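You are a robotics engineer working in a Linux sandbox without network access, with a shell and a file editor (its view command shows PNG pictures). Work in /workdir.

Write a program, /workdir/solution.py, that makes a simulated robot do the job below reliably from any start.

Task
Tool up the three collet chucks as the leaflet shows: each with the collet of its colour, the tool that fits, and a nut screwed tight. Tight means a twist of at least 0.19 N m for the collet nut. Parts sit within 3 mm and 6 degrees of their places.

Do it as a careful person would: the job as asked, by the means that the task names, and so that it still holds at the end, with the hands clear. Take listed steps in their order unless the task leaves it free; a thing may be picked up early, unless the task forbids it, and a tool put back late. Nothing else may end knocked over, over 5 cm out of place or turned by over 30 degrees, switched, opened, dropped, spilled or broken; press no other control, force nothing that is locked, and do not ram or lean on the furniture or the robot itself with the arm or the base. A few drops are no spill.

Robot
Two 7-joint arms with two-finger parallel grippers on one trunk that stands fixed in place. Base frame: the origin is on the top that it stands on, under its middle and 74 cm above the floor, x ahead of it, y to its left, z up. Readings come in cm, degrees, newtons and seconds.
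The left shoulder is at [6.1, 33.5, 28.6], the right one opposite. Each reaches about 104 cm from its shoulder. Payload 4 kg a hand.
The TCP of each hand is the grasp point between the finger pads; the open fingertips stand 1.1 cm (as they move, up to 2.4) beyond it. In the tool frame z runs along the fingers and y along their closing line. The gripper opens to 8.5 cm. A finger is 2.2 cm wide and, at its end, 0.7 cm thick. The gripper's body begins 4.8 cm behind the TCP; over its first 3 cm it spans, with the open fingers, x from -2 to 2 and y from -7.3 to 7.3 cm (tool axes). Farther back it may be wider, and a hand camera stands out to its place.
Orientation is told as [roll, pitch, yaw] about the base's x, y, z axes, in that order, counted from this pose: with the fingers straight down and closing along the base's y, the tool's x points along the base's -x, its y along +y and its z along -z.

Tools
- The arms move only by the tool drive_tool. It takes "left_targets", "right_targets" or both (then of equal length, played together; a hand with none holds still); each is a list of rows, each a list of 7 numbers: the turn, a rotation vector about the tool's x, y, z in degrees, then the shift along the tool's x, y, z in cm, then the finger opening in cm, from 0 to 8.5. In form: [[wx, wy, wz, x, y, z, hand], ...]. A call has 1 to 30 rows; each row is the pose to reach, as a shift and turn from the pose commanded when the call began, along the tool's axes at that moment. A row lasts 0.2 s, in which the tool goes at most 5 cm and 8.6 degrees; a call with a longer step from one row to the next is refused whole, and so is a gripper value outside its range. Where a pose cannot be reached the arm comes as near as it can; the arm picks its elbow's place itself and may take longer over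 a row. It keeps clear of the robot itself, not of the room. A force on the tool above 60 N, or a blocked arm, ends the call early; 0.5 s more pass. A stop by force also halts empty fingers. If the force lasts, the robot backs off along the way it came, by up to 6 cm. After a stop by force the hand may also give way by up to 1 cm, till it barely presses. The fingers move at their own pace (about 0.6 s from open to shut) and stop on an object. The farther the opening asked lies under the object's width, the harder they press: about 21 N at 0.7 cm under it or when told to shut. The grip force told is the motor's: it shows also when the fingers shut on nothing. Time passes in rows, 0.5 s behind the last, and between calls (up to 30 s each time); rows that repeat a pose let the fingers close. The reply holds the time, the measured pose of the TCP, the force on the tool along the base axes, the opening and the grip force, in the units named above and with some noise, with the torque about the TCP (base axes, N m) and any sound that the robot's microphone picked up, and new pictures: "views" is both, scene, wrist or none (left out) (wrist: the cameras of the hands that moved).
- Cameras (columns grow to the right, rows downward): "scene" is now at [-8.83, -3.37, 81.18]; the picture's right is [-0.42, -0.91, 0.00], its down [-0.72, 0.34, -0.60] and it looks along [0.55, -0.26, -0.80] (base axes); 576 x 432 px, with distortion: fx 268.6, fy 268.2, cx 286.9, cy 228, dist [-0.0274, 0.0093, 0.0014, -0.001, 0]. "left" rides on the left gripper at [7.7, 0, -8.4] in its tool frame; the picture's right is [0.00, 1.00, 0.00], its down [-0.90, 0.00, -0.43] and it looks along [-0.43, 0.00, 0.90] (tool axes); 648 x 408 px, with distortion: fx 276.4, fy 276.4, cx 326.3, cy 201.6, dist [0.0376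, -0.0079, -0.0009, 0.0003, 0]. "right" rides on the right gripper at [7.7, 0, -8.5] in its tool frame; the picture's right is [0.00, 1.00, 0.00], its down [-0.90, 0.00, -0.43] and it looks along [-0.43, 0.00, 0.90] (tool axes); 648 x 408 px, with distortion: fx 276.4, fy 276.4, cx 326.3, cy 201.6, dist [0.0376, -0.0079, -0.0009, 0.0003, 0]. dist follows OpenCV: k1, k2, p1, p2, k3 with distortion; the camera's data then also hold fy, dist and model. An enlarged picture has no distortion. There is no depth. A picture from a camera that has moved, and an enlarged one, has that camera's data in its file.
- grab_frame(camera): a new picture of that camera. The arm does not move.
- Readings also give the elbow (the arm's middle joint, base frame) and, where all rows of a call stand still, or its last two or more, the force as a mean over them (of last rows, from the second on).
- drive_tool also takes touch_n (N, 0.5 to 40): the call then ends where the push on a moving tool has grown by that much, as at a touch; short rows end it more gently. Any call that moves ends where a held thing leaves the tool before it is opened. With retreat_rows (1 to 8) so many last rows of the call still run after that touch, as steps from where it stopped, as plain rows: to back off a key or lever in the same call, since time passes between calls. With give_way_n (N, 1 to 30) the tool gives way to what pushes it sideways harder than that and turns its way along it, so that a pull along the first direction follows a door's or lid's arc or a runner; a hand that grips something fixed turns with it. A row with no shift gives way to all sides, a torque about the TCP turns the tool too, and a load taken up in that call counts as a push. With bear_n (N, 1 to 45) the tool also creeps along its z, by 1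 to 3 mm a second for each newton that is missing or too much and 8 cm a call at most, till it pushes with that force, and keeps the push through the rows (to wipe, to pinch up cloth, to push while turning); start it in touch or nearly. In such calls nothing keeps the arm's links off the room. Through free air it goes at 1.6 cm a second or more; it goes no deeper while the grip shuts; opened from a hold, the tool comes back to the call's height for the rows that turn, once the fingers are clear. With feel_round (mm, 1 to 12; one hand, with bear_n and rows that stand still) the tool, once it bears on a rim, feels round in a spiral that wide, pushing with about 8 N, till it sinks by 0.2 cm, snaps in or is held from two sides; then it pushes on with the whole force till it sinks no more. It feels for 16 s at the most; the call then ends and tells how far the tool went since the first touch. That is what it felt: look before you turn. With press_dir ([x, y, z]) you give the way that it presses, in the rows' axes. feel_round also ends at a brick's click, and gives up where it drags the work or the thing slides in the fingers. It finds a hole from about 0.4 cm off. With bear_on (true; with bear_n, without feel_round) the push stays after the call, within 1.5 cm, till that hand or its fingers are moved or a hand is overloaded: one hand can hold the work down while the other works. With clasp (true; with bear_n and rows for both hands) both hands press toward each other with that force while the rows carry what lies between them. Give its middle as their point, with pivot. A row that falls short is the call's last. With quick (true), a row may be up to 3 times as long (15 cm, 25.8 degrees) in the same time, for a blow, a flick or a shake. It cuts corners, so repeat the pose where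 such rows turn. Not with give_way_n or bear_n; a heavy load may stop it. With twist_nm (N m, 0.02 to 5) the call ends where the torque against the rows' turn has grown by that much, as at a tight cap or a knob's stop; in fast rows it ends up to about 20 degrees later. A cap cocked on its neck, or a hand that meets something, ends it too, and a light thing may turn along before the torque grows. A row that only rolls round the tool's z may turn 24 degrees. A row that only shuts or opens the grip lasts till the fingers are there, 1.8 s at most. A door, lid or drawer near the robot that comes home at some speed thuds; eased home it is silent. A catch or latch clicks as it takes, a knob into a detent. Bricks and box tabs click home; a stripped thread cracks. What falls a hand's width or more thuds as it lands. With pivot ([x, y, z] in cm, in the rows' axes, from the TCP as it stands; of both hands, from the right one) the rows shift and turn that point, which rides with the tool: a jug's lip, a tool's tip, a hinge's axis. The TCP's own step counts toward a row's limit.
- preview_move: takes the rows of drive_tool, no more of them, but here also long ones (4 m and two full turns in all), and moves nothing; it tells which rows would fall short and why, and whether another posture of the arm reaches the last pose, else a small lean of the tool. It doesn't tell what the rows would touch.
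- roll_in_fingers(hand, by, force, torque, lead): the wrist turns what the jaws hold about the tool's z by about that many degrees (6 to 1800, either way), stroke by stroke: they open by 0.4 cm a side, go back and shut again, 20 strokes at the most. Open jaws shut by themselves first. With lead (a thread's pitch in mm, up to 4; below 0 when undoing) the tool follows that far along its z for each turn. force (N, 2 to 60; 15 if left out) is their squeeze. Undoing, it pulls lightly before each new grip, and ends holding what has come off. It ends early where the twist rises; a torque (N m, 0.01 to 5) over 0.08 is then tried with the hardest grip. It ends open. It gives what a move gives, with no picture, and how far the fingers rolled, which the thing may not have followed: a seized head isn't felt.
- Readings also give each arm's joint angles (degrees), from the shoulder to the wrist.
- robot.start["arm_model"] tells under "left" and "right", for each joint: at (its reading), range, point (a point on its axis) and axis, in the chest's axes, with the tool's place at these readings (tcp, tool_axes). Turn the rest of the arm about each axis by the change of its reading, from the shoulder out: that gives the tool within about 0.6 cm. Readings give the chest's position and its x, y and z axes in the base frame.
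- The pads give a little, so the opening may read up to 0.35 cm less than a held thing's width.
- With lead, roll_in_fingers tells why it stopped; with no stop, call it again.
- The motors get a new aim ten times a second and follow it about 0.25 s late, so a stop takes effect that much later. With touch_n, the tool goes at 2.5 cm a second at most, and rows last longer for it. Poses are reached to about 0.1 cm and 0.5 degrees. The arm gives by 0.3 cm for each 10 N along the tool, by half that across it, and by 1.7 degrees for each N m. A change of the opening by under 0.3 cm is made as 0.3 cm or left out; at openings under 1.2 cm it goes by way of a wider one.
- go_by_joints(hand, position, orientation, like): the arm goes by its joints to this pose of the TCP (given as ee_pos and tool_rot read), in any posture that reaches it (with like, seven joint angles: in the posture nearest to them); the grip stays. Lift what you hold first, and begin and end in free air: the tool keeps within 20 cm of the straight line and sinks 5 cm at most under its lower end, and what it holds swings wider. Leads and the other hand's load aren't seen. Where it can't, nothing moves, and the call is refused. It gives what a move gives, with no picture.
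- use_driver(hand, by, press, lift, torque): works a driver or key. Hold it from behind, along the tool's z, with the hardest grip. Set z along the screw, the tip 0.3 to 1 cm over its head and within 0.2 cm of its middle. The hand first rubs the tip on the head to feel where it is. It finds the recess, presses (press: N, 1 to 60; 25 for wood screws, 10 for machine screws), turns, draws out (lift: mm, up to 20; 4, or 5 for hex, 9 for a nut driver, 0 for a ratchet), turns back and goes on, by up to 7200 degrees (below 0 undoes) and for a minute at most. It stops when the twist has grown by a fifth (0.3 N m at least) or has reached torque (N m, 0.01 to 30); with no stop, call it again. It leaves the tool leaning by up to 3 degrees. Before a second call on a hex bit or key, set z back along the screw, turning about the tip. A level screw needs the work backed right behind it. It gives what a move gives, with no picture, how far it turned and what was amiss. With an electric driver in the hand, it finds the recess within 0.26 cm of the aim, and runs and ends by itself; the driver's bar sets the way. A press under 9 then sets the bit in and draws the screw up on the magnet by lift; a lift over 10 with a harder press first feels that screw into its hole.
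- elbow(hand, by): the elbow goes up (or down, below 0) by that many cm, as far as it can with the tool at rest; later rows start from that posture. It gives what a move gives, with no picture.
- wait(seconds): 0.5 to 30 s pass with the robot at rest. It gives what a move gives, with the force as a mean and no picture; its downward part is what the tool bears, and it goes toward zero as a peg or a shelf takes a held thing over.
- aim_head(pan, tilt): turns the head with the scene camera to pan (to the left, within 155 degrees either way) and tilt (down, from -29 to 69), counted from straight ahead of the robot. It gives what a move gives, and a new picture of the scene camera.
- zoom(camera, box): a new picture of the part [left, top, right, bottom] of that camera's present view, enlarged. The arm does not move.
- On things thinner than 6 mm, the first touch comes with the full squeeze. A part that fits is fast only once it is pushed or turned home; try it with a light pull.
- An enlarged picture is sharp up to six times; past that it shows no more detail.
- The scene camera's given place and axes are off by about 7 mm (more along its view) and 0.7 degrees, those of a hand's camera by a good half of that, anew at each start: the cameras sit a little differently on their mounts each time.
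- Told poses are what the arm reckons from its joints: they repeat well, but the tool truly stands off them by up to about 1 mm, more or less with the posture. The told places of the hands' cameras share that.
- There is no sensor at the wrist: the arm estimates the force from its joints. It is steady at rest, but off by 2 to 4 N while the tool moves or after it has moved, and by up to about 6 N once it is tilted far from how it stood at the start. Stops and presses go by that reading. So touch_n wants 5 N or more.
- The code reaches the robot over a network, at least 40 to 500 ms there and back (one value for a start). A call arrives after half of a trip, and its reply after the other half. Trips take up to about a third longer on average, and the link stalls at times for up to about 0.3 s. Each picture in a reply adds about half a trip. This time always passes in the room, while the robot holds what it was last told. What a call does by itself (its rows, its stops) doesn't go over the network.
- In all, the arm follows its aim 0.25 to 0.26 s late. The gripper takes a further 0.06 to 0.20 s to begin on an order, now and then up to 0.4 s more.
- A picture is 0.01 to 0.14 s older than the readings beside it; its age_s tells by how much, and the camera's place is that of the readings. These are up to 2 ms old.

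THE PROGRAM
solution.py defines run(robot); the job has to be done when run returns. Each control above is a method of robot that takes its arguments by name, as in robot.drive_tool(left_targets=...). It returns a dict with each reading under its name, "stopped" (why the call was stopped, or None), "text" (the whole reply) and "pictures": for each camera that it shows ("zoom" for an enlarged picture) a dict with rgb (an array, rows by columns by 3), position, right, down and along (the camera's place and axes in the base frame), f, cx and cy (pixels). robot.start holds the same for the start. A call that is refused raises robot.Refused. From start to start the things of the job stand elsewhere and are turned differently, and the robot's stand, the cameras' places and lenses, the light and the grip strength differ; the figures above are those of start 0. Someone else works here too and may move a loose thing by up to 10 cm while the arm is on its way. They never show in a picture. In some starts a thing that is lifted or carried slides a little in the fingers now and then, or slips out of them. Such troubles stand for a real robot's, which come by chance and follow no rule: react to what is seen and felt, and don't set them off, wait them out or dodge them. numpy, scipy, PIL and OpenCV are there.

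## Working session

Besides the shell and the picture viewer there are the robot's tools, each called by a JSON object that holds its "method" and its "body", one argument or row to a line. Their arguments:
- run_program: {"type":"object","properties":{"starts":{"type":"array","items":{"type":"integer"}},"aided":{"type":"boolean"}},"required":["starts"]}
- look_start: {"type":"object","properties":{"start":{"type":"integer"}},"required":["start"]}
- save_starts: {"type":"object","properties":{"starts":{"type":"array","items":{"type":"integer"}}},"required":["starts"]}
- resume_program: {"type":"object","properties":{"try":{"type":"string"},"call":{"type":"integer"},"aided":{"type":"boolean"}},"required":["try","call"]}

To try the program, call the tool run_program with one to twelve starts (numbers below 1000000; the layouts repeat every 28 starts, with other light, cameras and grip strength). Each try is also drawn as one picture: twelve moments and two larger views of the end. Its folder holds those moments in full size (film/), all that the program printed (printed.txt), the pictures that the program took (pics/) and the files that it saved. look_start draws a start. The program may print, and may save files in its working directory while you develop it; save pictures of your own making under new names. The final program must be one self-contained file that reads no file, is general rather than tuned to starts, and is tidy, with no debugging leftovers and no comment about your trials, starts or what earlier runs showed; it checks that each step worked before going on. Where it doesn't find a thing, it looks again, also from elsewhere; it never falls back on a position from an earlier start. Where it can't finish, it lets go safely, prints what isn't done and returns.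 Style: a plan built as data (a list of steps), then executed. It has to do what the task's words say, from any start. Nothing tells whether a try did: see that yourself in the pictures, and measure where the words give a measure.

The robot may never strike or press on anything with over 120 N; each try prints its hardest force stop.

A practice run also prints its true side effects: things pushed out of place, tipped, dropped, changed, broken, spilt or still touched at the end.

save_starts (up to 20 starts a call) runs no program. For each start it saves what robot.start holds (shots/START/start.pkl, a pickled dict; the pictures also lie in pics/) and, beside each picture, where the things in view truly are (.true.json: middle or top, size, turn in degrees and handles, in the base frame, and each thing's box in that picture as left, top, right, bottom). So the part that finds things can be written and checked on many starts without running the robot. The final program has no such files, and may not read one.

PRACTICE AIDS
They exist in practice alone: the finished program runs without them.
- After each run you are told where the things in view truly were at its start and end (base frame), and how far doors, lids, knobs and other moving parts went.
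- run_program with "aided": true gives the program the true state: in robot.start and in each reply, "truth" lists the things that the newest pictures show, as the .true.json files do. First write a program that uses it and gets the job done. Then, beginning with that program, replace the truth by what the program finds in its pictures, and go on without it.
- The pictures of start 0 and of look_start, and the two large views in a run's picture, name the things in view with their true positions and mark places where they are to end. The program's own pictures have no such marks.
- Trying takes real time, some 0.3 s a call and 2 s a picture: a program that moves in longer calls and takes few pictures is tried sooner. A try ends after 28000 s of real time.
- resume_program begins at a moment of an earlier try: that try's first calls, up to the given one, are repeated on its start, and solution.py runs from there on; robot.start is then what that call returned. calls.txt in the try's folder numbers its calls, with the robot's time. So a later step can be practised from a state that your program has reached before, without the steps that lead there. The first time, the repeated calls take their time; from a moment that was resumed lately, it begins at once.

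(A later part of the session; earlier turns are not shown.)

```bash
cd /workdir; cat src/30_world.py
```

```text
# ------------------------------------------------------------------------ what is on the bench

@dataclass(eq=False)
class Part:
    kind: Kind
    pose: Pose

    @property
    def points(self):
        return self.pose.to_world(rings(*self.kind.profile, count=12))

    @property
    def middle(self):
        return self.pose.to_world([0, 0, self.kind.length / 2])

    @property
    def look(self):
        """Its kind as that shows in this attitude."""
        return self.pose.axis[2] < -0.95 and self.kind.upturned or self.kind

    @property
    def mark(self):
        return self.pose.to_world([0, 0, self.look.mark_height])

    @property
    def grip(self):
        return self.pose.to_world([0, 0, self.kind.grip_height])

    @property
    def leans(self):
        return abs(self.pose.axis[2]) < 0.997

    @property
    def lies(self):
        return abs(self.pose.axis[2]) < 0.95


Guess = namedtuple("Guess", "sure part")


@dataclass(eq=False)
class Chuck:
    colour: str
    place: np.ndarray
    parts: list = field(default_factory=list)

    @property
    def top(self):
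        return max([RIM_HEIGHT] + [part.points[:, 2].max() for part in self.parts])

    def at(self, z):
        return np.append(self.place[:2], z)


def within(pose, size, places, margin=0.0):
    return np.all(np.abs(pose.to_local(places)[..., :2]) <= size[:2] / 2 + margin, -1)


def fit_fixture(view, pose, corners, solids):
    return fit([view], [Outline(corners, "plain")], pose, [1, 1, 0, 0, 0, 0.05], solids, 1.5)[0]


class World:
    """The bench and the things on it, as last seen."""

    def __init__(self):
        self.bench = self.bench_size = self.block = self.stand = self.leaflet = None
        self.chucks, self.loose = [], []
        self.doubt = 3.0  # how far what the head camera tells may be off

    def map_fixtures(self, view, robot):
        """Find the bench, the tool stand and the leaflet in a picture of the whole bench; returns the block's pose."""
        xs, ys = np.arange(-30, 130, 1.5), np.arange(-90, 90, 1.5)
        places = grid(xs, ys, [0])
        pixels = view.project(places)
        green = ((view.sample("is bench", pixels) > 0.5) & view.shows(pixels)).reshape(len(xs), -1)
        green = ndimage.binary_opening(green, np.ones((3, 3)))
        labels = ndimage.label(green)[0]
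        top = (green & (np.bincount(labels.ravel())[labels] > 150)).ravel()
        if not top.any():
            raise Trouble("the bench is not in view")
        middle, size, angle = cv2.minAreaRect(places[top, :2].astype(np.float32))
        self.bench, self.bench_size = upright(*middle, 0, angle * DEG), np.array(size)
        covered = ndimage.binary_dilation(~green, iterations=2).ravel()
        places = places[within(self.bench, self.bench_size, places, -2) & covered]

        def matched(name, template, places, facing=None):
            score, pose = match_template(view, template, places, facing)
            if score < 0.55:
                raise Trouble(f"the {name} is not in view")
            return pose

        block = matched("block", BLOCK_TEMPLATE, places)
        free = ~within(block, BLOCK_SIZE, places, 4) & ~robot.hide(view.pose.place, places + UP)
        stand = matched("tool stand", STAND_TEMPLATE, places[free])
        leaflet = matched("leaflet", LEAFLET_TEMPLATE, places, block.place)
        self.stand = fit_fixture(view, stand, box_corners(STAND_SIZE), robot)
        self.leaflet = fit_fixture(view, leaflet, LEAFLET_SHAPE, robot)
        return block

    def place_block(self, block):
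        self.block = block
        for chuck, place in zip(self.chucks, block.to_world(CHUCK_ROW)):
            chuck.place = place

    def wall(self):
        """A wall is taken to rise from that edge of the bench to which the leaflet turns its back."""
        sides = [(sign * self.bench.rot[:, i], self.bench_size[i] / 2) for i in (0, 1) for sign in (1, -1)]
        outward, half = max(sides, key=lambda side: side[0] @ self.leaflet.rot[:, 1] - side[1] / 100)
        return np.array([[*-outward, outward @ self.bench.place + half + 1.5 - self.doubt]])

    def hulls(self, without=(), cautious=False):
        """The hulls of all things but the ones named; cautious ones allow for the head camera's error."""
        doubt = self.doubt if cautious else 0.0
        things = [("bench", BENCH_TOP), ("wall", self.wall()),
                  ("leaflet", hull(self.leaflet.to_world(LEAFLET_SHAPE), doubt)),
                  ("stand", hull(self.stand.to_world(box_corners(STAND_SIZE)))),
                  ("block", hull(self.block.to_world(box_corners(BLOCK_SIZE))))]
        things += [(chuck, hull(chuck.place + rings(*profile, count=12)))
                   for chuck in self.chucks for profile in (FLANGE_PROFILE, NOSE_PROFILE)]
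        things += [(part, hull(part.points)) for part in self.loose + sum((c.parts for c in self.chucks), [])]
        return [planes for thing, planes in things if thing not in without]

    def surface(self, places):
        """The height of the top on which a thing at these places would rest."""
        return np.select([within(self.block, BLOCK_SIZE, places), within(self.stand, STAND_SIZE, places)],
                         [BLOCK_SIZE[2], STAND_SIZE[2]], 0.0)

    def cells(self, step, margin=0.0):
        """Places all over the bench, in rows."""
        x, y = (np.arange(-half, half, step) for half in self.bench_size / 2 + margin)
        places = self.bench.to_world(grid(x, y, [0]))
        places[:, 2] = self.surface(places)
        return places.reshape(len(x), len(y), 3)


BENCH_TOP = np.array([[0.0, 0, 1, 0]])


def patches(view, kind, colour, world, solids):
    """The middles of the patches of a colour that may belong to a part, at the height of its mark when it stands."""
    step = 0.3
    places = world.cells(step, margin=3)
    places[..., 2] = np.maximum(places[..., 2] + 1, kind.mark_height)
    pixels = view.project(places)
    marked = view.shows(pixels) & (view.pixels_per_cm(places) > 5) & (view.sample("is " + colour, pixels) > 0.5)
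    marked[marked] = ~solids.hide(view.pose.place, places[marked])
    labels = ndimage.label(marked, np.ones((3, 3)))[0]
    middles = []
    for number, box in enumerate(ndimage.find_objects(labels), 1):
        patch = ndimage.binary_fill_holes(labels[box] == number)
        if 0.3 < patch.sum() * step ** 2 / kind.radius ** 2 < 25:
            depth = ndimage.distance_transform_edt(np.pad(patch, 1))[1:-1, 1:-1]
            middles.append(np.average(places[box][patch], 0, depth[patch] ** 3))
    return middles


def resting_poses(view, kind, spot, world, fallen):
    """The ways in which a part may stand, and may have fallen, if its mark is seen at that spot."""
    slanted = [*product(YAWS, [kind.lying]), *product(YAWS[::2], [LEAN_IN_HOLE]), (0, np.pi)]
    for yaw, lean in [(0, 0)] + slanted * fallen:
        rot = turn_about(UP, yaw) @ turn_about(LEFT, lean)
        mark = Part(kind, Pose(np.zeros(3), rot)).mark
        for floor in (0, STAND_HOLE_FLOOR, STAND_SIZE[2], BLOCK_SIZE[2]):
            foot_height = floor - np.min(rings(*kind.profile, count=4) @ rot[2])
            pose = Pose(view.at_height(spot, foot_height + mark[2]) - mark, rot)
            middle = Part(kind, pose).middle
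            surface = world.surface(middle)
            in_hole = (floor, surface) == (STAND_HOLE_FLOOR, STAND_SIZE[2]) and lean <= LEAN_IN_HOLE and kind is not NUT
            resting = floor == surface and lean != LEAN_IN_HOLE and (fallen or kind.stands)
            if (in_hole or resting) and within(world.bench, world.bench_size, middle):
                yield pose


def propped_poses(view, kind, spot, world):
    """The ways in which a part may lean on an edge of the stand or the block, if its mark is seen at that spot."""
    radii, along = kind.fine_profile.T
    yaw, lean = grid(YAWS, np.arange(30, 151, 7.5) * DEG).T
    rot = turn_about(UP, yaw) @ turn_about(LEFT, lean)
    underside = np.c_[radii, 0 * along, along - kind.mark_height] @ inverse(rot)
    poses = {}
    for height in np.arange(0.5, BLOCK_SIZE[2] + 2, 0.2):
        mark = view.at_height(spot, height)
        surface = world.surface(mark + underside)
        gap = height + underside[..., 2] - surface
        touching = gap < 0.25
        first, last = np.argmax(touching, 1), len(along) - 1 - np.argmax(touching[:, ::-1], 1)
        steps = np.any(touching & (surface > 0), 1) & np.any(touching & (surface == 0), 1)
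        for i in np.flatnonzero(steps & (gap.min(1) > -0.2) & (first < 0.7 * len(along)) & (last > 0.4 * len(along))):
            poses[i] = Pose(mark - kind.mark_height * rot[i, :, 2], rot[i])
    return list(poses.values())


def judged(view, kind, solids, pose, found, visible):
    """How sure it is that a fitted part is there, by its edges and by its colour, which ends at them."""
    part = Part(kind, pose)
    _, pixels, normals = trace(view, part.look.outlines[0], pose, solids)
    scale = normals * view.pixels_per_cm(part.middle)
    inside, outside = (view.sample("is " + part.look.mark, pixels + depth * scale) for depth in (-0.2, 0.35))
    if part.look is not kind:  # Pale rings are common; that of an upturned collet has its bore and its cone.
        ring, bore, cone = found[:3] / np.maximum(visible[:3], [25, 15, 70])
        return Guess(cone * (np.sum(inside) / max(len(inside), 25) + ring + bore) / 3 * ramp(bore, 0, 0.3), part)
    coloured = min(found[0], 0.2 * len(pixels) + 2 * np.sum(inside - outside)) / max(visible[0], 25)
    lacking = visible[1:].sum() * ramp(found[1:].sum() / max(visible[1:].sum(), 1), 0.75, 0.1)
    return Guess(coloured * (1 - lacking / max(visible.sum(), 1)), part)


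def surest(guesses):
    return max(guesses, key=lambda guess: guess.sure, default=Guess(0.0, None))


def apart(guesses):
    """The guesses from the surest on, without those that overlap a surer one."""
    kept = []
    for guess in sorted(guesses, key=lambda guess: -guess.sure):
        part = guess.part
        if all(norm(part.mark - other.mark) > 0.9 * (part.kind.radius + other.kind.radius) for _, other in kept):
            kept.append(guess)
    return kept


def best_scored(slides, count):
    return [pose for score, pose in sorted(slides, key=lambda slid: -slid[0])[:count] if score > 0.5]


def settle(view, kind, pose, solids, reach):
    """Fit a resting part that is within reach of that pose; one that lies may be propped up on something."""
    part = Part(kind, pose)
    turns = turn_about(UP, np.arange(-9, 10, 3) * DEG if part.lies else [0])
    outlines = part.look.outlines
    slides = [slide([view], outlines, Pose(part.mark + rot @ (pose.place - part.mark), rot @ pose.rot),
                    level_shifts(reach), solids) for rot in turns]
    pose = max(slides, key=lambda slid: slid[0])[1]
    spread = [1, 1, 0.1, 0.06, 0.06, 0.2] if part.leans else [1, 1, 0, 0, 0, 0]
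    return judged(view, kind, solids, *fit([view], outlines, pose, spread, solids))


def recognise(view, kind, spot, world, solids, fallen=True):
    """The best guess at a part of this kind that stands, or may have fallen, at that spot."""
    poses = [*resting_poses(view, kind, spot, world, fallen), *(propped_poses(view, kind, spot, world) if fallen else [])]
    slides = [slide([view], Part(kind, pose).look.outlines, pose, level_shifts(kind.radius, 0.2), solids, gap=0.2)
              for pose in poses]
    guesses = [settle(view, kind, pose, solids, 0.25) for pose in best_scored(slides, 4)]
    # A slight lean along the line of sight fits an upright part as well, so it has to fit clearly better.
    return surest(Guess(sure - 0.015 * rank - 0.1 * (part.leans and not part.lies), part)
                  for rank, (sure, part) in enumerate(guesses)
                  if solids.distances(part.mark).min() > 0.45 * kind.radius and not solids.hide(view.pose.place, part.mark))


def sitting(view, kind, place, solids):
    """The best guess at a part of this kind that sits, at whatever height, on the upright axis through place."""
    slides = [slide([view], kind.outlines, upright(*place[:2], height), np.outer([-0.1, 0, 0.1], UP), solids)
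              for height in np.arange(NUT_SEAT if kind is NUT else kind.rest, kind.rest + 2.5, 0.3)]
    spread = [0.05, 0.05, 0.3, 0.01, 0.01, 0]
    return surest(judged(view, kind, solids, *fit([view], kind.outlines, pose, spread, solids, 0.2))
                  for pose in best_scored(slides, 1))


def in_fingers(views, part, hand, solids):
    """The best guess at a held part, which may have slid or swung between the fingers since it was at that pose."""
    kind, pose = part.kind, part.pose
    closing, grip = hand.rot[:, 1], np.array([0, 0, kind.grip_height])
    # One camera can't tell a swing or a shift along its line of sight well; two can.
    widest, side, deep = (15, 0.1, 0.04) if len(views) == 1 else (45, 0.6, 0.15)
    shifts = np.outer(np.arange(-side, side + 0.01, 0.1), np.cross(closing, UP))
    slides = []
    for swing, drop in product(np.arange(-widest, widest + 1, 5) * DEG, np.arange(-0.8, 1.7, 0.2)):
        rot = turn_about(closing, swing) @ pose.rot
        slid = Pose(pose.to_world(grip) - drop * UP - rot @ grip, rot)
        score, slid = slide(views, kind.outlines, slid, shifts, solids)
        slides.append((score - 3 * abs(swing), slid))
    guesses = []
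    for start, bonus in zip([pose] + best_scored(slides, 1), (0.06, 0)):
        spread = [0.08, 0.1, deep, 0.01, 0.01, 0]
        fitted, found, visible = fit(views, kind.outlines, start, spread, solids, axes=hand.rot)
        guesses.append(Guess(found.sum() / max(visible.sum(), 25) + bonus, Part(kind, fitted)))
    return surest(guesses)
```

```bash
cd /workdir; cat src/40_arm.py
```

```text
# -------------------------------------------------------------------------------- the robot

def fingertip(opening):
    """How far the fingertips stand beyond the TCP."""
    return np.sqrt(5.7 ** 2 - (opening / 2 - 0.55) ** 2) - 3.26


def finger_spheres(opening):
    """Spheres (x, y, z, radius) in the tool frame that fill a finger: its pad and its links."""
    tip, y = fingertip(opening), opening / 2
    pad = [(x, y + 0.35, tip - 0.33, 0.35) for x in (-0.8, 0, 0.8)]
    pad += [(x, y + 0.75, tip - back, 0.78) for back in (1.3, 2.4, 3.5) for x in (-0.4, 0.4)]
    links = [(x, y + 2.2, tip - 4.7, 1.0) for x in (-0.5, 0.5)]
    links += [(0, y + 1, tip - 5.2, 1.6), (0, y / 2 + 3.2, -5.2, 2.0), (0, 1.5, -6.9, 2.3), (0, 5.2, -8.3, 2.3)]
    return [np.array(group) * [1, side, 1, 1] for side in (1, -1) for group in (pad, links)]


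WRIST_SPHERES = np.array([(0, 0, -11, 4.8), (8.3, 0, -9.7, 3.1), (-3.9, 0, -10.2, 3.1), (5, 2.3, -15.2, 4),
                          (5, -2.3, -15.2, 4), (0, 0, -16, 5.5), (0, 0, -21, 6), (0, 0, -26, 7.5)])
LINK_RADIUS = 7.5
LINK_SHARES = np.array([(1 - s, s, 0) for s in (0.4, 0.6, 0.8, 1)] + [(0, 1 - s, s) for s in (0.25, 0.5, 0.75, 1)])
MAST = [rings((5.1, 0), (5.1, 4.8), (3.6, 8.5), count=12), grid([-12, 7.6], [-2.7, 2.7], [8.2, 10.9]),
        np.vstack([rings((2.2, 10), count=8), rings((2.4, 70), count=8) - 12 * AHEAD])]
HEAD = rings((7, 74), (11, 83), (7, 93), count=8) - 11 * AHEAD
PARK = np.array([0, 0, 38, 0, 114]) * DEG
TOUCH_N = 8.0


def placed(spheres, pose):
    return np.c_[pose.to_world(spheres[:, :3]), spheres[:, 3]]


def hand_spheres(opening, held=None):
    spheres = finger_spheres(opening) + [WRIST_SPHERES]
    if held:
        ring = rings(*((r - 0.3, np.clip(z, 0.3, held.kind.length - 0.3)) for r, z in held.kind.profile), count=6)
        spheres.append(np.c_[held.pose.to_world(ring), np.full(len(ring), 0.3)])
    return np.vstack(spheres)


def euler_zyz(rot, flipped):
    angles = np.stack([np.arctan2(rot[..., 1, 2], rot[..., 0, 2]) + flipped * np.pi,
                       np.arccos(np.clip(rot[..., 2, 2], -1, 1)) * (1 - 2 * flipped),
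                       np.arctan2(rot[..., 2, 1], -rot[..., 2, 0]) + flipped * np.pi], -1)
    return (angles + np.pi) % (2 * np.pi) - np.pi


class Chain:
    """An arm's kinematics, for many postures at once."""

    def __init__(self, start, side):
        model = start["arm_model"][side]
        link = Pose(np.array(start["chest position"], float), np.array(start["chest axes"], float).T)
        points, axes = [], []
        for angle, point, axis in zip(np.radians(model["at"]), np.array(model["point"]), unit(np.array(model["axis"]))):
            points.append(link.to_world(point))
            axes.append(link.rot @ axis)
            back = turn_about(axis, -angle)
            link = link.then(Pose(point - back @ point, back))
        self.points, self.axes = np.array(points), np.array(axes)
        self.tool = link.then(Pose(np.array(model["tcp"]), Rotation.from_matrix(np.transpose(model["tool_axes"])).as_matrix()))
        self.shoulder = self.points[1]
        self.low, self.high = np.radians(model["range"]).T

    def forward(self, postures):
        """The tool's poses and the joints' points and axes."""
        link, points, axes = Pose(np.zeros(postures.shape[:-1] + (3,))), [], []
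        for point, axis, angle in zip(self.points, self.axes, np.moveaxis(postures, -1, 0)):
            rot = turn_about(axis, angle)
            link = link.then(Pose(point - rot @ point, rot))
            points.append(link.place + link.rot @ point)
            axes.append(link.rot @ axis)
        return link.then(self.tool), np.stack(points, -2), np.stack(axes, -2)

    def follow(self, postures, goal, steps=5):
        """The nearest postures at which the tool is at the goal, and whether they are good."""
        for _ in range(steps):
            tool, points, axes = self.forward(postures)
            error = np.concatenate([goal.place - tool.place, 30 * turn_vector(goal.rot @ inverse(tool.rot))], -1)
            rates = np.concatenate([np.cross(axes, tool.place[..., None, :] - points), 30 * axes], -1)
            step = apply(rates, np.linalg.solve(inverse(rates) @ rates + np.eye(6), error[..., None])[..., 0])
            postures = postures + step / np.maximum(1, np.abs(step).max(-1, keepdims=True) / 0.4)
        return postures, (norm(error) < 0.1) & (self.slack(postures) > 4 * DEG)

    def slack(self, postures):
        return np.minimum(postures - self.low, self.high - postures).min(-1)

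    def postures_for(self, goal, swivel, shoulder_flipped, wrist_flipped):
        """Postures of a like arm without sideways offsets, with the elbow swung aside by swivel."""
        upper, fore, hand = norm(np.diff([*self.points[[1, 3, 5]], self.tool.place], axis=0))
        reach = goal.place - hand * goal.axis - self.shoulder
        span, along = norm(reach), unit(reach)
        bend = np.arccos(np.clip((span ** 2 - upper ** 2 - fore ** 2) / (2 * upper * fore), -1, 1))
        rise = np.arccos(np.clip((upper ** 2 + span ** 2 - fore ** 2) / (2 * upper * span), -1, 1))[..., None]
        out = apply(turn(along * swivel), unit(UP - along[..., 2:] * along))
        x, z = along * np.sin(rise) - out * np.cos(rise), along * np.cos(rise) + out * np.sin(rise)
        upper_arm = np.stack([x, np.cross(z, x), z], -1)
        wrist = inverse(upper_arm @ turn_about(LEFT, bend)) @ goal.rot @ self.tool.rot.T
        angles = [euler_zyz(upper_arm, shoulder_flipped), bend[..., None], euler_zyz(wrist, wrist_flipped)]
        return np.concatenate(angles, -1) * np.sign(self.axes[:, 1] + self.axes[:, 2])

    def link_gaps(self, postures, spheres, solids):
        """The gaps between the arm's links and each solid, and last that between the hand and the arm."""
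        tool, joints, _ = self.forward(postures)
        joints = joints[:, [1, 3, 5]]
        links = solids.distances(LINK_SHARES @ joints).min(1) - LINK_RADIUS
        column = self.shoulder * [[1, 1, share] for share in (0.1, 0.4, 0.7, 1)]
        inner = np.concatenate([LINK_SHARES[:3] @ joints, np.broadcast_to(column, (len(joints), 4, 3))], 1)
        centres = tool.place[:, None] + spheres[:, :3] @ inverse(tool.rot)
        own = norm(centres[:, :, None] - inner[:, None]).min(2) - spheres[:, 3] - 6.0
        return np.c_[links, own.min(1)]

    def gaps(self, postures, spheres, solids):
        hand = hand_gaps(self.forward(postures)[0], spheres, solids)
        return np.minimum(self.link_gaps(postures, spheres, solids), np.c_[hand, np.full(len(hand), np.inf)])


def hand_gaps(tools, spheres, solids):
    """For each pose of the tool, the gap between the hand and each solid."""
    centres = tools.place[:, None] + spheres[:, :3] @ inverse(tools.rot)
    return np.min(solids.distances(centres) - spheres[:, 3:], 1)


class Rig:
    """The robot with its latest readings, its cameras and its arms."""

    def __init__(self, robot):
        self.robot, self.reading = robot, robot.start
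        self.arms = [Arm(self, "right"), Arm(self, "left")]
        self.wide = dict(robot.start["pictures"])
        self.mounts = {arm.side: arm.pose.undone().then(told_pose(self.wide[arm.side])) for arm in self.arms}
        self.mast, self.head = [], []
        self.mount_errors = {name: np.zeros(6) for name in ("scene", "right", "left")}

    def call(self, control, **arguments):
        try:
            reply = getattr(self.robot, control)(**arguments)
        except self.robot.Refused as refusal:
            raise Trouble(f"{control} was refused: {refusal}") from refusal
        if "left_ee_pos" in reply:
            self.reading = reply
        return reply

    def aim_head(self, pan, tilt):
        self.wide["scene"] = self.call("aim_head", pan=pan, tilt=tilt)["pictures"]["scene"]
        *self.mast, self.head = [hull(upright(0, 0, 0, pan * DEG).to_world(piece)) for piece in MAST + [HEAD]]
        return View(self.wide["scene"], self.mount_errors["scene"])

    def camera(self, name, hand=None):
        """A camera as it is now, or as it would be with its hand at that pose."""
        if name == "scene":
            told = told_pose(self.wide[name])
        else:
            told = (hand or next(arm.pose for arm in self.arms if arm.side == name)).then(self.mounts[name])
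        return Camera(self.wide[name], told, self.mount_errors[name])

    def hulls(self, camera):
        """The parts of the robot that may stand in a camera's way, and what it holds."""
        arms = [arm.finger_hulls(arm.pose) if arm.side == camera else arm.hulls(arm.posture) for arm in self.arms]
        return self.mast + sum(arms, []) + [hull(arm.load.points) for arm in self.arms if arm.held]

    def look(self, name):
        return View(self.call("grab_frame", camera=name)["pictures"][name], self.mount_errors[name])

    def zoom(self, name, points, margin):
        """An enlarged picture that shows these points and margin cm around them."""
        camera = self.camera(name)
        pixels = camera.project(points)
        half = np.max((np.ptp(pixels, axis=0) / 2 + margin * camera.pixels_per_cm(points.mean(0))) / camera.size)
        half = np.clip(half, 1 / 12, 1 / 2) * camera.size
        middle = np.clip((pixels.min(0) + pixels.max(0)) / 2, half, camera.size - half)
        return self.enlarge(name, [*(middle - half), *(middle + half)])

    def enlarge(self, name, box):
        picture = self.call("zoom", camera=name, box=[int(round(edge)) for edge in box])["pictures"]["zoom"]
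        return View(picture, self.mount_errors[name])


class Arm:
    def __init__(self, rig, side):
        self.rig, self.side = rig, side
        self.chain = Chain(rig.reading, side)
        self.opening = 8.5
        self.held = None  # a Part, with its pose in the tool frame
        self.parked = False
        self.trail = []  # the postures from which it has set out
        self.shunned = []  # poses of the hand that have not served
        # At home the upper arm is upright and the hand is high, at the bearing that it has at the start.
        self.home = np.array([heading(self.pose.place - self.chain.shoulder) * self.chain.axes[0, 2], *PARK, self.posture[6]])

    def read(self, name):
        return np.array(self.rig.reading[f"{self.side}_{name}"], float)

    @property
    def pose(self):
        return Pose(self.read("ee_pos"), Rotation.from_euler("xyz", self.read("tool_rot") * DEG).as_matrix() @ FINGERS_DOWN)

    @property
    def posture(self):
        return self.read("joint angles") * DEG

    @property
    def width(self):
        return float(np.clip(self.read("gripper_width"), 0, 8.5))

    @property
    def spheres(self):
        return hand_spheres(self.width, self.held)

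    @property
    def load(self):
        """The held part where it is now."""
        return Part(self.held.kind, self.pose.then(self.held.pose))

    def finger_hulls(self, tool):
        return [hull_of_spheres(placed(group, tool)) for group in finger_spheres(self.width)]

    def hulls(self, posture):
        tool, joints, _ = self.chain.forward(posture)
        links = np.c_[[self.chain.shoulder * [1, 1, 0], *joints[[1, 3, 5]]], [4.8, 4.8, 6, 6]]
        return ([hull_of_spheres(links[i:i + 2]) for i in range(3)]
                + [hull_of_spheres(placed(WRIST_SPHERES, tool))] + self.finger_hulls(tool))

    def drive(self, rows, **options):
        return self.rig.call("drive_tool", **{f"{self.side}_targets": np.asarray(rows, float).tolist()}, **options)

    def fingers(self, opening):
        self.opening = opening
        self.drive([[0] * 6 + [opening]])

    def rows_to(self, goal, step):
        change = self.pose.undone().then(goal)
        whole = np.concatenate([turn_vector(change.rot) / DEG, change.place])
        count = int(np.clip(1.5 * max(norm(whole[:3]) / 4, norm(whole[3:]) / step), 2, 28))
        share = np.append(np.arange(1, count + 1) / count, [1, 1])
        return np.c_[np.outer(share ** 2 * (3 - 2 * share), whole), np.full(count + 2, self.opening)]

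    def glide(self, goal, touch=None, step=1.2):
        """Go straight to a near pose, by at most step cm a row; tells whether the hand got there."""
        self.parked = False
        stopped = self.drive(self.rows_to(goal, step), **({"touch_n": touch} if touch else {}))["stopped"]
        self.check_grip()
        return not stopped and norm(self.pose.place - goal.place) < 0.5

    def rise(self, height):
        return self.glide(self.pose.shifted(height * UP), step=0.8)

    def swing(self, posture, start=None):
        """Go by the joints to a posture, in stretches that keep near a straight line."""
        self.parked = False
        start, goal = self.posture if start is None else start, self.chain.forward(posture)[0]
        places = self.chain.forward(np.linspace(start, posture, 11))[0].place
        straight = (norm(places - np.linspace(places[0], places[-1], 11)).max() < 12
                    and places[:, 2].min() > places[[0, -1], 2].min() - 2.5)
        if not (straight and self.go_by_joints(goal, posture)):
            if np.abs(posture - start).max() > 12 * DEG:
                self.swing((start + posture) / 2, start)
                return self.swing(posture, (start + posture) / 2)
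            self.glide(goal, TOUCH_N)  # Close to the robot's own body, only this kind of move is granted.
        if self.rig.reading["stopped"] or norm(self.pose.place - goal.place) > 2:
            self.check_grip()
            raise Trouble(f"the {self.side} arm was stopped on its way")

    def go_by_joints(self, goal, posture):
        """Tells whether the move was granted."""
        angles = Rotation.from_matrix(goal.rot @ FINGERS_DOWN).as_euler("xyz", degrees=True)
        try:
            self.rig.call("go_by_joints", hand=self.side, position=goal.place.tolist(),
                          orientation=angles.tolist(), like=(posture / DEG).tolist())
        except Trouble:
            return False
        return True

    def roll(self, degrees, torque):
        """Screw on the nut that is between the fingers; tells what ended it early, or None."""
        return self.rig.call("roll_in_fingers", hand=self.side, by=degrees, force=20, torque=torque,
                             lead=THREAD_LEAD_MM)["stopped"]

    def check_grip(self):
        if self.held and self.width < 0.25:
            kind, self.held = self.held.kind, None
            raise Slipped(f"the {kind.name} slipped out of the fingers")


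# --------------------------------------------------------------------------------- planning

# A station is a pose at which the hand works, with the posture in which the arm waits above it.
Station = namedtuple("Station", "cost arm goal posture")

TOUCH_GAP = 0.12
TRAVEL_GAPS = (2.5, 2.5, 2.0, 1.5, 1.0)
RANDOM = np.random.default_rng(0)


def nearness(gaps):
    """A cost for coming near solids, which is endless where the gap is too small."""
    return np.where(gaps < TOUCH_GAP, np.inf, np.maximum(1 / (np.maximum(gaps, 0) + 0.6) - 0.15, 0)).sum(-1)


def descent_gaps(goals, rise, spheres, solids):
    heights = np.linspace(0, rise, int(rise / 1.5) + 1)
    return np.min([hand_gaps(goals.shifted(height * UP), spheres, solids) for height in heights], 0)


def stations(arm, goals, costs, rise, spheres, solids):
    """The best ways to come straight down by rise onto one of the goals, cheapest first."""
    chain = arm.chain
    hovers = goals.shifted(rise * UP)
    for shunned in arm.shunned:
        alike = norm(turn_vector(goals.rot @ shunned.rot.T)) < 25 * DEG
        costs = costs + 2.5 * alike * (norm(goals.place - shunned.place) < 2)
    options = list(product(np.array([0, -20, 20, -40, 40, -65, 65]) * DEG, (0, 1), (0, 1)))
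    postures = np.array([chain.postures_for(hovers, *option) for option in options])
    strain = (np.array([abs(swivel) + 0.5 * wrist_flipped for swivel, _, wrist_flipped in options])[:, None]
              + 0.25 * np.abs(postures[..., :3:2]).sum(-1) + 0.12 * np.abs(postures - arm.posture).sum(-1)
              + 2 * ramp(chain.slack(postures), 25 * DEG, 0))
    strain[chain.slack(postures) < 2 * DEG] = np.inf
    index = np.flatnonzero(np.isfinite(strain.min(0) + costs))
    if not len(index):
        return []
    total = np.full(len(goals.place), np.inf)
    total[index] = costs[index] + nearness(descent_gaps(goals[index], rise, spheres, solids))
    total = total + strain
    option, index = np.unravel_index(np.argsort(total, None)[:min(150, np.isfinite(total).sum())], total.shape)
    if not len(index):
        return []
    above, good_above = chain.follow(postures[option, index], hovers[index])
    below, good_below = chain.follow(above, goals[index])
    gaps = np.minimum(chain.link_gaps(above, spheres, solids), chain.link_gaps(below, spheres, solids))
    total = np.where(good_above & good_below, total[option, index] + 3 * nearness(gaps), np.inf)
    return [Station(total[i], arm, goals[index[i]], above[i]) for i in np.argsort(total)[:6] if np.isfinite(total[i])]


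def route(arm, goal, solids):
    """Postures between which straight lines in joint space lead clear of everything to the goal."""
    chain, start, spheres = arm.chain, arm.posture, arm.spheres
    least = chain.gaps(np.array([start, goal]), spheres, solids).min(0) - 0.3
    least = np.where(least > 0, np.maximum(0.8 * least, least - 0.5), least)

    def clear(a, b):
        count = int(np.abs(b - a) @ [80, 90, 60, 60, 35, 35, 12] / 3) + 3
        way = np.linspace(a, b, count)
        return all(np.all(chain.gaps(part, spheres, solids) >= least) for part in (way[count // 12::count // 6 + 1], way))

    def lifted(posture):
        tool = chain.forward(posture)[0]
        inward = unit((chain.shoulder - tool.place) * [1, 1, 0])
        shifts = np.array([up * UP + back * inward for up, back in ((5, 0), (11, 0), (8, 8), (20, 4), (30, 12))])
        postures, good = chain.follow(np.tile(posture, (len(shifts), 1)), Pose(tool.place + shifts, tool.rot), 8)
        return list(postures[good])

    nodes = [start, goal] + lifted(start) + lifted(goal) + arm.trail[-5:]
    nodes += [np.array([end[0], *PARK, end[6]]) for end in (start, goal, (start + goal) / 2)]
    for gap in TRAVEL_GAPS:
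        postures, least = np.array(nodes), np.minimum(least, gap)
        good = np.all(chain.gaps(postures, spheres, solids) >= least, 1) & (chain.slack(postures) > 0)
        postures = np.vstack([postures[:2], postures[2:][good[2:]]])
        lengths = np.abs(postures[:, None] - postures) @ [1, 1, 1, 1, 0.5, 0.5, 0.3] + 0.3
        checked = set()
        for _ in range(120):
            before = dijkstra(lengths, indices=0, return_predecessors=True)[1]
            if before[1] < 0:
                break
            path = [1]
            while path[0]:
                path.insert(0, before[path[0]])
            blocked = next((edge for edge in zip(path, path[1:])
                            if edge not in checked and not clear(*postures[list(edge)])), None)
            if blocked is None:
                return postures[path[1:]]
            checked.update(zip(path[:path.index(blocked[0])], path[1:]))
            lengths[blocked] = lengths[blocked[::-1]] = np.inf
        nodes += list(RANDOM.choice(postures, 25) + RANDOM.normal(0, 0.35, (25, 7)))
    raise Trouble(f"no clear way for the {arm.side} arm")
```

```bash
cd /workdir; sed -n 1,330p src/50_job.py
```

```text
# ---------------------------------------------------------------------------------- the job

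TILTS = np.array([0, -7, 7, -14, 14, -22, 22, -30, 30, -38, 38, -45, 45, -52, -58, -66, -75]) * DEG
HOVER = 7.0   # from this far above its grasp the hand looks at a part
TIGHT_NM = 0.27  # what has to be felt at a nut ...
HOME_NM = 0.45   # ... and what a last stroke adds as far as the grip holds
SURE = 0.55
ROOMY_HAND = hand_spheres(8.5) + [0, 0, 0, 3.5]

# A way to pick up a part. A rough grip is good only for carrying it to a free spot.
Pick = namedtuple("Pick", "part stations opening rough")


def cheapest(options):
    return sorted(options, key=lambda station: station.cost)


def wider(width, by=1.6):
    """The opening at which the fingers clear a thing of that width."""
    return min(width + by, 8.5)


def lowest_fingertip(tools, width):
    """The height of the lowest corner of the fingertips for each pose of the tool."""
    corners = grid([-1.1, 1.1], [-width / 2 - 0.7, width / 2 + 0.7], [fingertip(width)])
    return tools.place[..., 2] + np.min(tools.rot[..., 2, :] @ corners.T, -1)


def reaching(points, rot, width, bite, floor):
    """Poses of the hand whose fingertips reach past the points by bite, or stop at the floor, and how far short."""
    tools = Pose(points + (bite - fingertip(width)) * rot[..., 2], rot)
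    short = np.maximum(floor - lowest_fingertip(tools, width), 0)
    # A tilted hand that stops short also goes ahead, so that the pads' lower corners still pass the point.
    return tools.shifted(short[:, None] * (UP + rot[..., 2] * [0.6, 0.6, 0])), short


def grasps(part, yaws, tilt, floor):
    """Poses of the hand round a part, with the fingertips above the floor, and their costs."""
    kind, tip = part.kind, fingertip(part.kind.grip_width)
    tools, short = reaching(part.grip, hand_rotation(yaws, tilt), kind.grip_width, kind.bite, floor + 0.25)
    if part.lies:
        along = np.arange(-3, 3, 0.05)[:, None] * part.pose.axis
        x, _, z = tools[0].to_local(part.grip + along).T
        on_pad = (np.abs(x) < 1.1) & (z < tip) & (z > tip - 2.5)
        if on_pad.sum() < 12:
            return tools, short + np.inf
        tools = tools.shifted(-along[on_pad].mean(0))
    return tools, 2 * tilt ** 2 + 3 * short


def pinches(part, world):
    """Rough grips from any side and anywhere along a part, by their widths: the hand's poses and their costs."""
    points = part.pose.to_world(rings(*part.kind.fine_profile, count=16))
    by_width = {}
    for askew in YAWS:
        level = Pose(part.middle, hand_rotation(heading(part.pose.axis) + askew, 0))
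        x, y, z = level.to_local(points).T
        for aside in np.linspace(x.min() + 0.1, x.max() - 0.1, 9):
            between = np.abs(x - aside) < 1.1
            middle = level.to_world([aside, (y[between].min() + y[between].max()) / 2, z[between].mean()])
            cost = 4 * abs(np.sin(2 * askew)) + 3 * abs(aside) / np.ptp(x)
            by_width.setdefault(np.ceil(np.ptp(y[between]) * 5) / 5, []).extend(
                [*middle, heading(part.pose.axis) + askew, tilt, cost + 3 * abs(tilt)] for tilt in TILTS[:9])
    for width, rows in by_width.items():
        middles, (yaws, tilts, costs) = np.array(rows)[:, :3], np.array(rows)[:, 3:].T
        tools, short = reaching(middles, hand_rotation(yaws, tilts), width, 1.0, world.surface(middles) + 0.17)
        yield width, tools, np.where(short < 0.85, costs + short, np.inf)


def tilts_for(held, lean):
    """The tilts of the hand at which a held part's axis has that slant."""
    swing = np.arctan2(held.pose.axis[0], -held.pose.axis[2])
    return sorted({lean - swing, -lean - swing})


class Job:
    def __init__(self, robot):
        self.rig, self.world = Rig(robot), World()
        self.arms = self.rig.arms
        self.sightings = []  # (camera's name, its view, chuck's number, pixel)
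        self.disproved = []  # parts that were not where the head's camera had shown them
        self.last_seen = None

    def chuck(self, colour):
        return next(chuck for chuck in self.world.chucks if chuck.colour == colour)

    # ------------------------------------------------------------------------- moving about

    def obstacles(self, arm):
        """What an arm has to keep clear of. One arm works at a time; the other waits at home."""
        other = next(other for other in self.arms if other is not arm)
        return Solids(self.world.hulls(cautious=True) + self.rig.mast + [self.rig.head] + other.hulls(other.home))

    def hiders(self, camera, without=()):
        """What may stand in a camera's way."""
        return Solids(self.world.hulls(without) + self.rig.hulls(camera))

    def go(self, arm, posture):
        for stop in route(arm, posture, self.obstacles(arm)):
            arm.trail.append(arm.posture)
            arm.swing(stop)

    def park(self, but=None):
        for arm in self.arms:
            if arm is not but and not arm.parked:
                self.go(arm, np.append(arm.home[:6], arm.posture[6]))
                arm.parked = True

    def travel(self, options, opening=None):
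        """Take an arm to the first of these stations that it can get to."""
        trouble = Trouble("no arm reaches there")
        for station in options[:6]:
            self.park(but=station.arm)
            if opening and abs(opening - station.arm.opening) > 0.3:
                station.arm.fingers(opening)
            try:
                self.go(station.arm, station.posture)
                return station
            except Slipped:
                raise
            except Trouble as latest:
                station.arm.shunned.append(station.goal)
                trouble = latest
        raise trouble

    def viewpoints(self, arm, target, distance, tilts):
        """Poses of the hand in which its camera looks straight at the target, with their costs."""
        yaw, tilt = grid(YAWS, np.array(tilts) * DEG).T
        rot, mount = hand_rotation(yaw, tilt), self.rig.mounts[arm.side]
        return Pose(target - apply(rot, mount.place + distance * mount.axis), rot), tilt ** 2

    # ------------------------------------------------------------------- getting to know the bench

    def map_bench(self):
        """Lift both arms out of the head's view and find the fixtures and the chucks' colours."""
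        for arm in self.arms:
            if not arm.parked:
                arm.swing(arm.home)
                arm.parked = True
        trouble = None
        for pan, tilt in ((0, 60), (-20, 55), (20, 55)):
            overview = self.rig.aim_head(pan, tilt)
            try:
                block = self.world.map_fixtures(overview, Solids(self.rig.hulls("scene")))
                self.world.chucks = [Chuck("", place) for place in block.to_world(CHUCK_ROW)]
                self.world.place_block(block)
                view = self.rig.zoom("scene", block.to_world(CHUCK_ROW), 6)
                self.sightings.clear()
                if self.sight_chucks("scene", view, 1.5) < 2:
                    raise Trouble("the chucks are not in view")
                self.adjust()
                return self.read_bands(view)
            except Trouble as latest:
                trouble = latest
        raise trouble

    def read_bands(self, view):
        view.correct(self.rig.mount_errors["scene"])

        def band(chuck, colour):
            points = chuck.place + BAND
            near = np.argsort(norm(points - view.pose.place))[:len(points) // 3]
            return view.sample("is " + colour, view.project(points[near])).mean()

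        order = max(permutations(COLLETS), key=lambda order: sum(map(band, self.world.chucks, order)))
        if sorted(map(band, self.world.chucks, order))[1] < 0.2:
            raise Trouble("the colours of the chucks can't be told")
        for chuck, colour in zip(self.world.chucks, order):
            chuck.colour = colour

    def find_chuck(self, camera, view, chuck, reach):
        """Where a picture shows a chuck, by its flange and by the cap of a collet in it; or None."""
        solids, outlines = self.hiders(camera, without=(chuck, "block", "bench")), [FLANGE]
        if len(chuck.parts) == 1:
            cap = chuck.parts[0].kind
            outlines.append(Outline(cap.outlines[0].points + (cap.rest - FLANGE_TOP) * UP, cap.mark))
        pose = slide([view], outlines, Pose(chuck.place), level_shifts(reach, 0.2), solids)[1]
        pose = slide([view], outlines, pose, level_shifts(0.5, 0.1), solids)[1]
        pose, found, visible = fit([view], outlines, pose, [1, 1, 0, 0, 0, 0], solids)
        return pose.place if np.max(found / np.maximum(visible, 40)) > 0.6 else None

    def sight_chucks(self, camera, view, reach):
        places = [self.find_chuck(camera, view, chuck, reach) for chuck in self.world.chucks]
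        seen = [(camera, view, number, view.project(place)) for number, place in enumerate(places) if place is not None]
        self.sightings += seen
        return len(seen)

    def adjust(self):
        """Find the block's pose and the errors of the cameras' mounts that fit all sightings best."""
        errors, block = self.rig.mount_errors, self.world.block
        spread = np.array([[0.7, 0.7, 1.2] + [0.7 * DEG] * 3] + [[0.4, 0.4, 0.7] + [0.5 * DEG] * 3] * 2)

        def misfit(x):
            errors.update(zip(errors, x[3:].reshape(3, 6) * spread))
            self.world.place_block(block.then(upright(x[0], x[1], 0, x[2] / 10)))
            rest = [x[3:]]
            for camera, view, number, pixel in self.sightings:
                view.correct(errors[camera])
                place = self.world.chucks[number].place
                off = (view.project(place) - pixel) / view.pixels_per_cm(place) / 0.04
                rest.append(off / (1 + off @ off / 9) ** 0.25)
            return np.concatenate(rest)

        misfit(least_squares(misfit, np.append([0, 0, 0], list(errors.values()) / spread)).x)

    def calibrate(self, side):
        """Look at the chucks from several sides, to learn how the hand's camera sits on its mount."""
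        arm = next(arm for arm in self.arms if arm.side == side)
        good, closings = 0, []
        for distance in (32, 20, 20, 32, 24):
            goals, costs = self.viewpoints(arm, self.world.block.to_world(CHUCK_ROW[1]), distance, (-30, -15, 0, 10))
            for closing in closings:
                costs = costs + 8 * ramp(goals.rot[:, :, 1] @ closing, np.cos(75 * DEG), 1)
            options = stations(arm, goals, costs, 0, hand_spheres(8.5), self.obstacles(arm))
            if options and good < 4:
                closings.append(self.travel(options, 8.5).goal.rot[:, 1])
                good += self.sight_chucks(side, self.rig.look(side), self.world.doubt + 0.5) > 1
                self.adjust()
        if good < 2:
            raise Trouble(f"the {side} camera could not be calibrated")

    def measure_fixtures(self):
        """Map the fixtures anew, now that the head's camera is calibrated."""
        self.park()
        world, corners = self.world, box_corners(STAND_SIZE)
        world.map_fixtures(self.rig.look("scene"), Solids(self.rig.hulls("scene")))
        view = self.rig.zoom("scene", world.stand.to_world(corners), 3)
        world.stand = fit_fixture(view, world.stand, corners, self.hiders("scene", without=["stand"]))
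        world.doubt = 0.8

    # ------------------------------------------------------------------------ finding the parts

    def missing(self):
        """The kinds of which fewer parts are known than the chucks take."""
        known = self.world.loose + [part for chuck in self.world.chucks for part in chuck.parts]
        known = [part.kind for part in known + [arm.held for arm in self.arms if arm.held]]
        return [kind for kind in KINDS if known.count(kind) < (len(self.world.chucks) if kind is NUT else 1)]

    def credible(self, camera, part):
        return camera != "scene" or not any(other.kind is part.kind and norm(other.mark - part.mark) < 2.5
                                            for other in self.disproved)

    def scan(self, camera, views):
        """Take note of the missing parts that show in these pictures: first of those that plainly stand there."""
        for fallen, enough in ((False, 0.85), (True, SURE)):
            solids, guesses = self.hiders(camera), []
            for kind in self.missing():
                colours = [kind.mark] + ([kind.upturned.mark] if fallen and kind.upturned else [])
                found = [recognise(view, kind, spot, self.world, solids, fallen)
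                         for view, colour in product(views, colours)
                         for spot in patches(view, kind, colour, self.world, solids)]
                found = apart(guess for guess in found if guess.sure > 0.3 and self.credible(camera, guess.part))
                if fallen:
                    found = [recognise(self.rig.zoom(camera, part.points, 2), kind, part.mark, self.world, solids)
                             for _, part in found[:4]]
                guesses += found
            for sure, part in apart(guess for guess in guesses if guess.sure > enough):
                if part.kind in self.missing() and self.credible(camera, part):
                    self.world.loose.append(part)

    def inspect(self, camera, chuck, kinds):
        """The part of one of these kinds that a camera shows on the chuck's axis, or None."""
        view = self.rig.zoom(camera, np.array([chuck.at(BLOCK_SIZE[2]), chuck.at(CAP_HEIGHT + 4)]), 3)
        place = self.find_chuck(camera, view, chuck, 0.6)
        solids = self.hiders(camera, without=[part for part in chuck.parts if part.kind in kinds])
        sure, part = surest(sitting(view, kind, chuck.place if place is None else place, solids) for kind in kinds)
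        return part if sure > SURE - 0.1 else None

    def in_sight(self, camera, solids, cells):
        pixels = camera.project(cells)
        return camera.shows(pixels, 8) & (camera.pixels_per_cm(cells) > 1.8) & ~solids.hide(camera.pose.place, cells)

    def survey(self):
        """Look for the missing parts with the head's camera: on the chucks, and then all over the bench."""
        self.park()
        for chuck in self.world.chucks:
            kinds = [kind for kind in self.missing() if kind not in [part.kind for part in chuck.parts]]
            part = self.inspect("scene", chuck, kinds) if self.last_seen is not None and kinds else None
            if part and self.credible("scene", part):
                self.world.loose.append(part)
        if self.missing():
            head, cells = self.rig.camera("scene"), self.world.cells(2.5, margin=-2).reshape(-1, 3) + UP
            pixels, size = head.project(cells), head.size * 0.3
            low, high = np.maximum(pixels.min(0) - 8, 0), np.minimum(pixels.max(0) + 8, head.size)
            corners = grid(*(np.linspace(a, b - s, int(np.ceil((b - a - s) / (0.82 * s))) + 1)
                             for a, b, s in zip(low, high, size)))
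            self.scan("scene", [self.rig.enlarge("scene", [*corner, *(corner + size)]) for corner in corners
                                if np.all((pixels > corner) & (pixels < corner + size), 1).any()])

    def search(self, kind):
        """Look for a part with the hands' cameras, first where it is likeliest and the head's can't see."""
        head, solids = self.rig.camera("scene"), self.hiders("scene")
        cells = self.world.cells(2.5, margin=-2).reshape(-1, 3) + UP
        cells = cells[solids.distances(cells)[:, 1:].min(1) > 0.3]
        seen = np.all([self.in_sight(head, solids, cells + shift) for shift in rings((2, 0), count=4)], 0)
        chances = np.where(seen, 0.01, 1.0) / (1 + (norm(cells - self.world.block.place) / 35) ** 4)
        if self.last_seen is not None:
            chances += np.where(seen, 0.5, 3.0) / (1 + (norm((cells - self.last_seen)[:, :2]) / 12) ** 4)
        for _ in range(14):
            if self.loose(kind):
                return
            target = cells[np.argmax((norm(cells[:, None] - cells) < 8) @ chances * np.sqrt(chances))]
            near = norm(cells - target) < 16
            fixed = Solids(self.world.hulls() + self.rig.mast + [arm.hulls(arm.home)[0] for arm in self.arms])
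            options = []
            for arm, distance in product(self.arms, (28, 40)):
                goals, costs = self.viewpoints(arm, target, distance, (-50, -25, 0, 20))
                cameras = [self.rig.camera(arm.side, goals[i]) for i in range(len(costs))]
                gain = [self.in_sight(camera, fixed, cells[near]) for camera in cameras] @ chances[near] / chances[near].sum()
                costs = np.where(gain > 0.1, costs + 6 * (1 - gain), np.inf)
                options += stations(arm, goals, costs, 0, ROOMY_HAND, self.obstacles(arm))
            try:
                side = self.travel(cheapest(option for option in options if option.cost < 12), 8.5).arm.side
            except Trouble:
                chances[norm(cells - target) < 9] *= 0.003
                continue
            view = self.rig.look(side)
            self.scan(side, [view])
            shown = self.in_sight(view, self.hiders(side), cells) & (view.pixels_per_cm(cells) > 6)
            chances[shown | (norm(cells - target) < 4)] *= 0.003

    def loose(self, kind):
        return [part for part in self.world.loose if part.kind is kind]

    def locate(self, kind):
        """The loose parts of a kind. If none is known they are sought, in the end with all that is known in doubt."""
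        for anew in (False, True):
            if anew and not self.loose(kind):
                self.world.loose, self.disproved = [], []
            misled = sum(part.kind is kind for part in self.disproved) > 1
```

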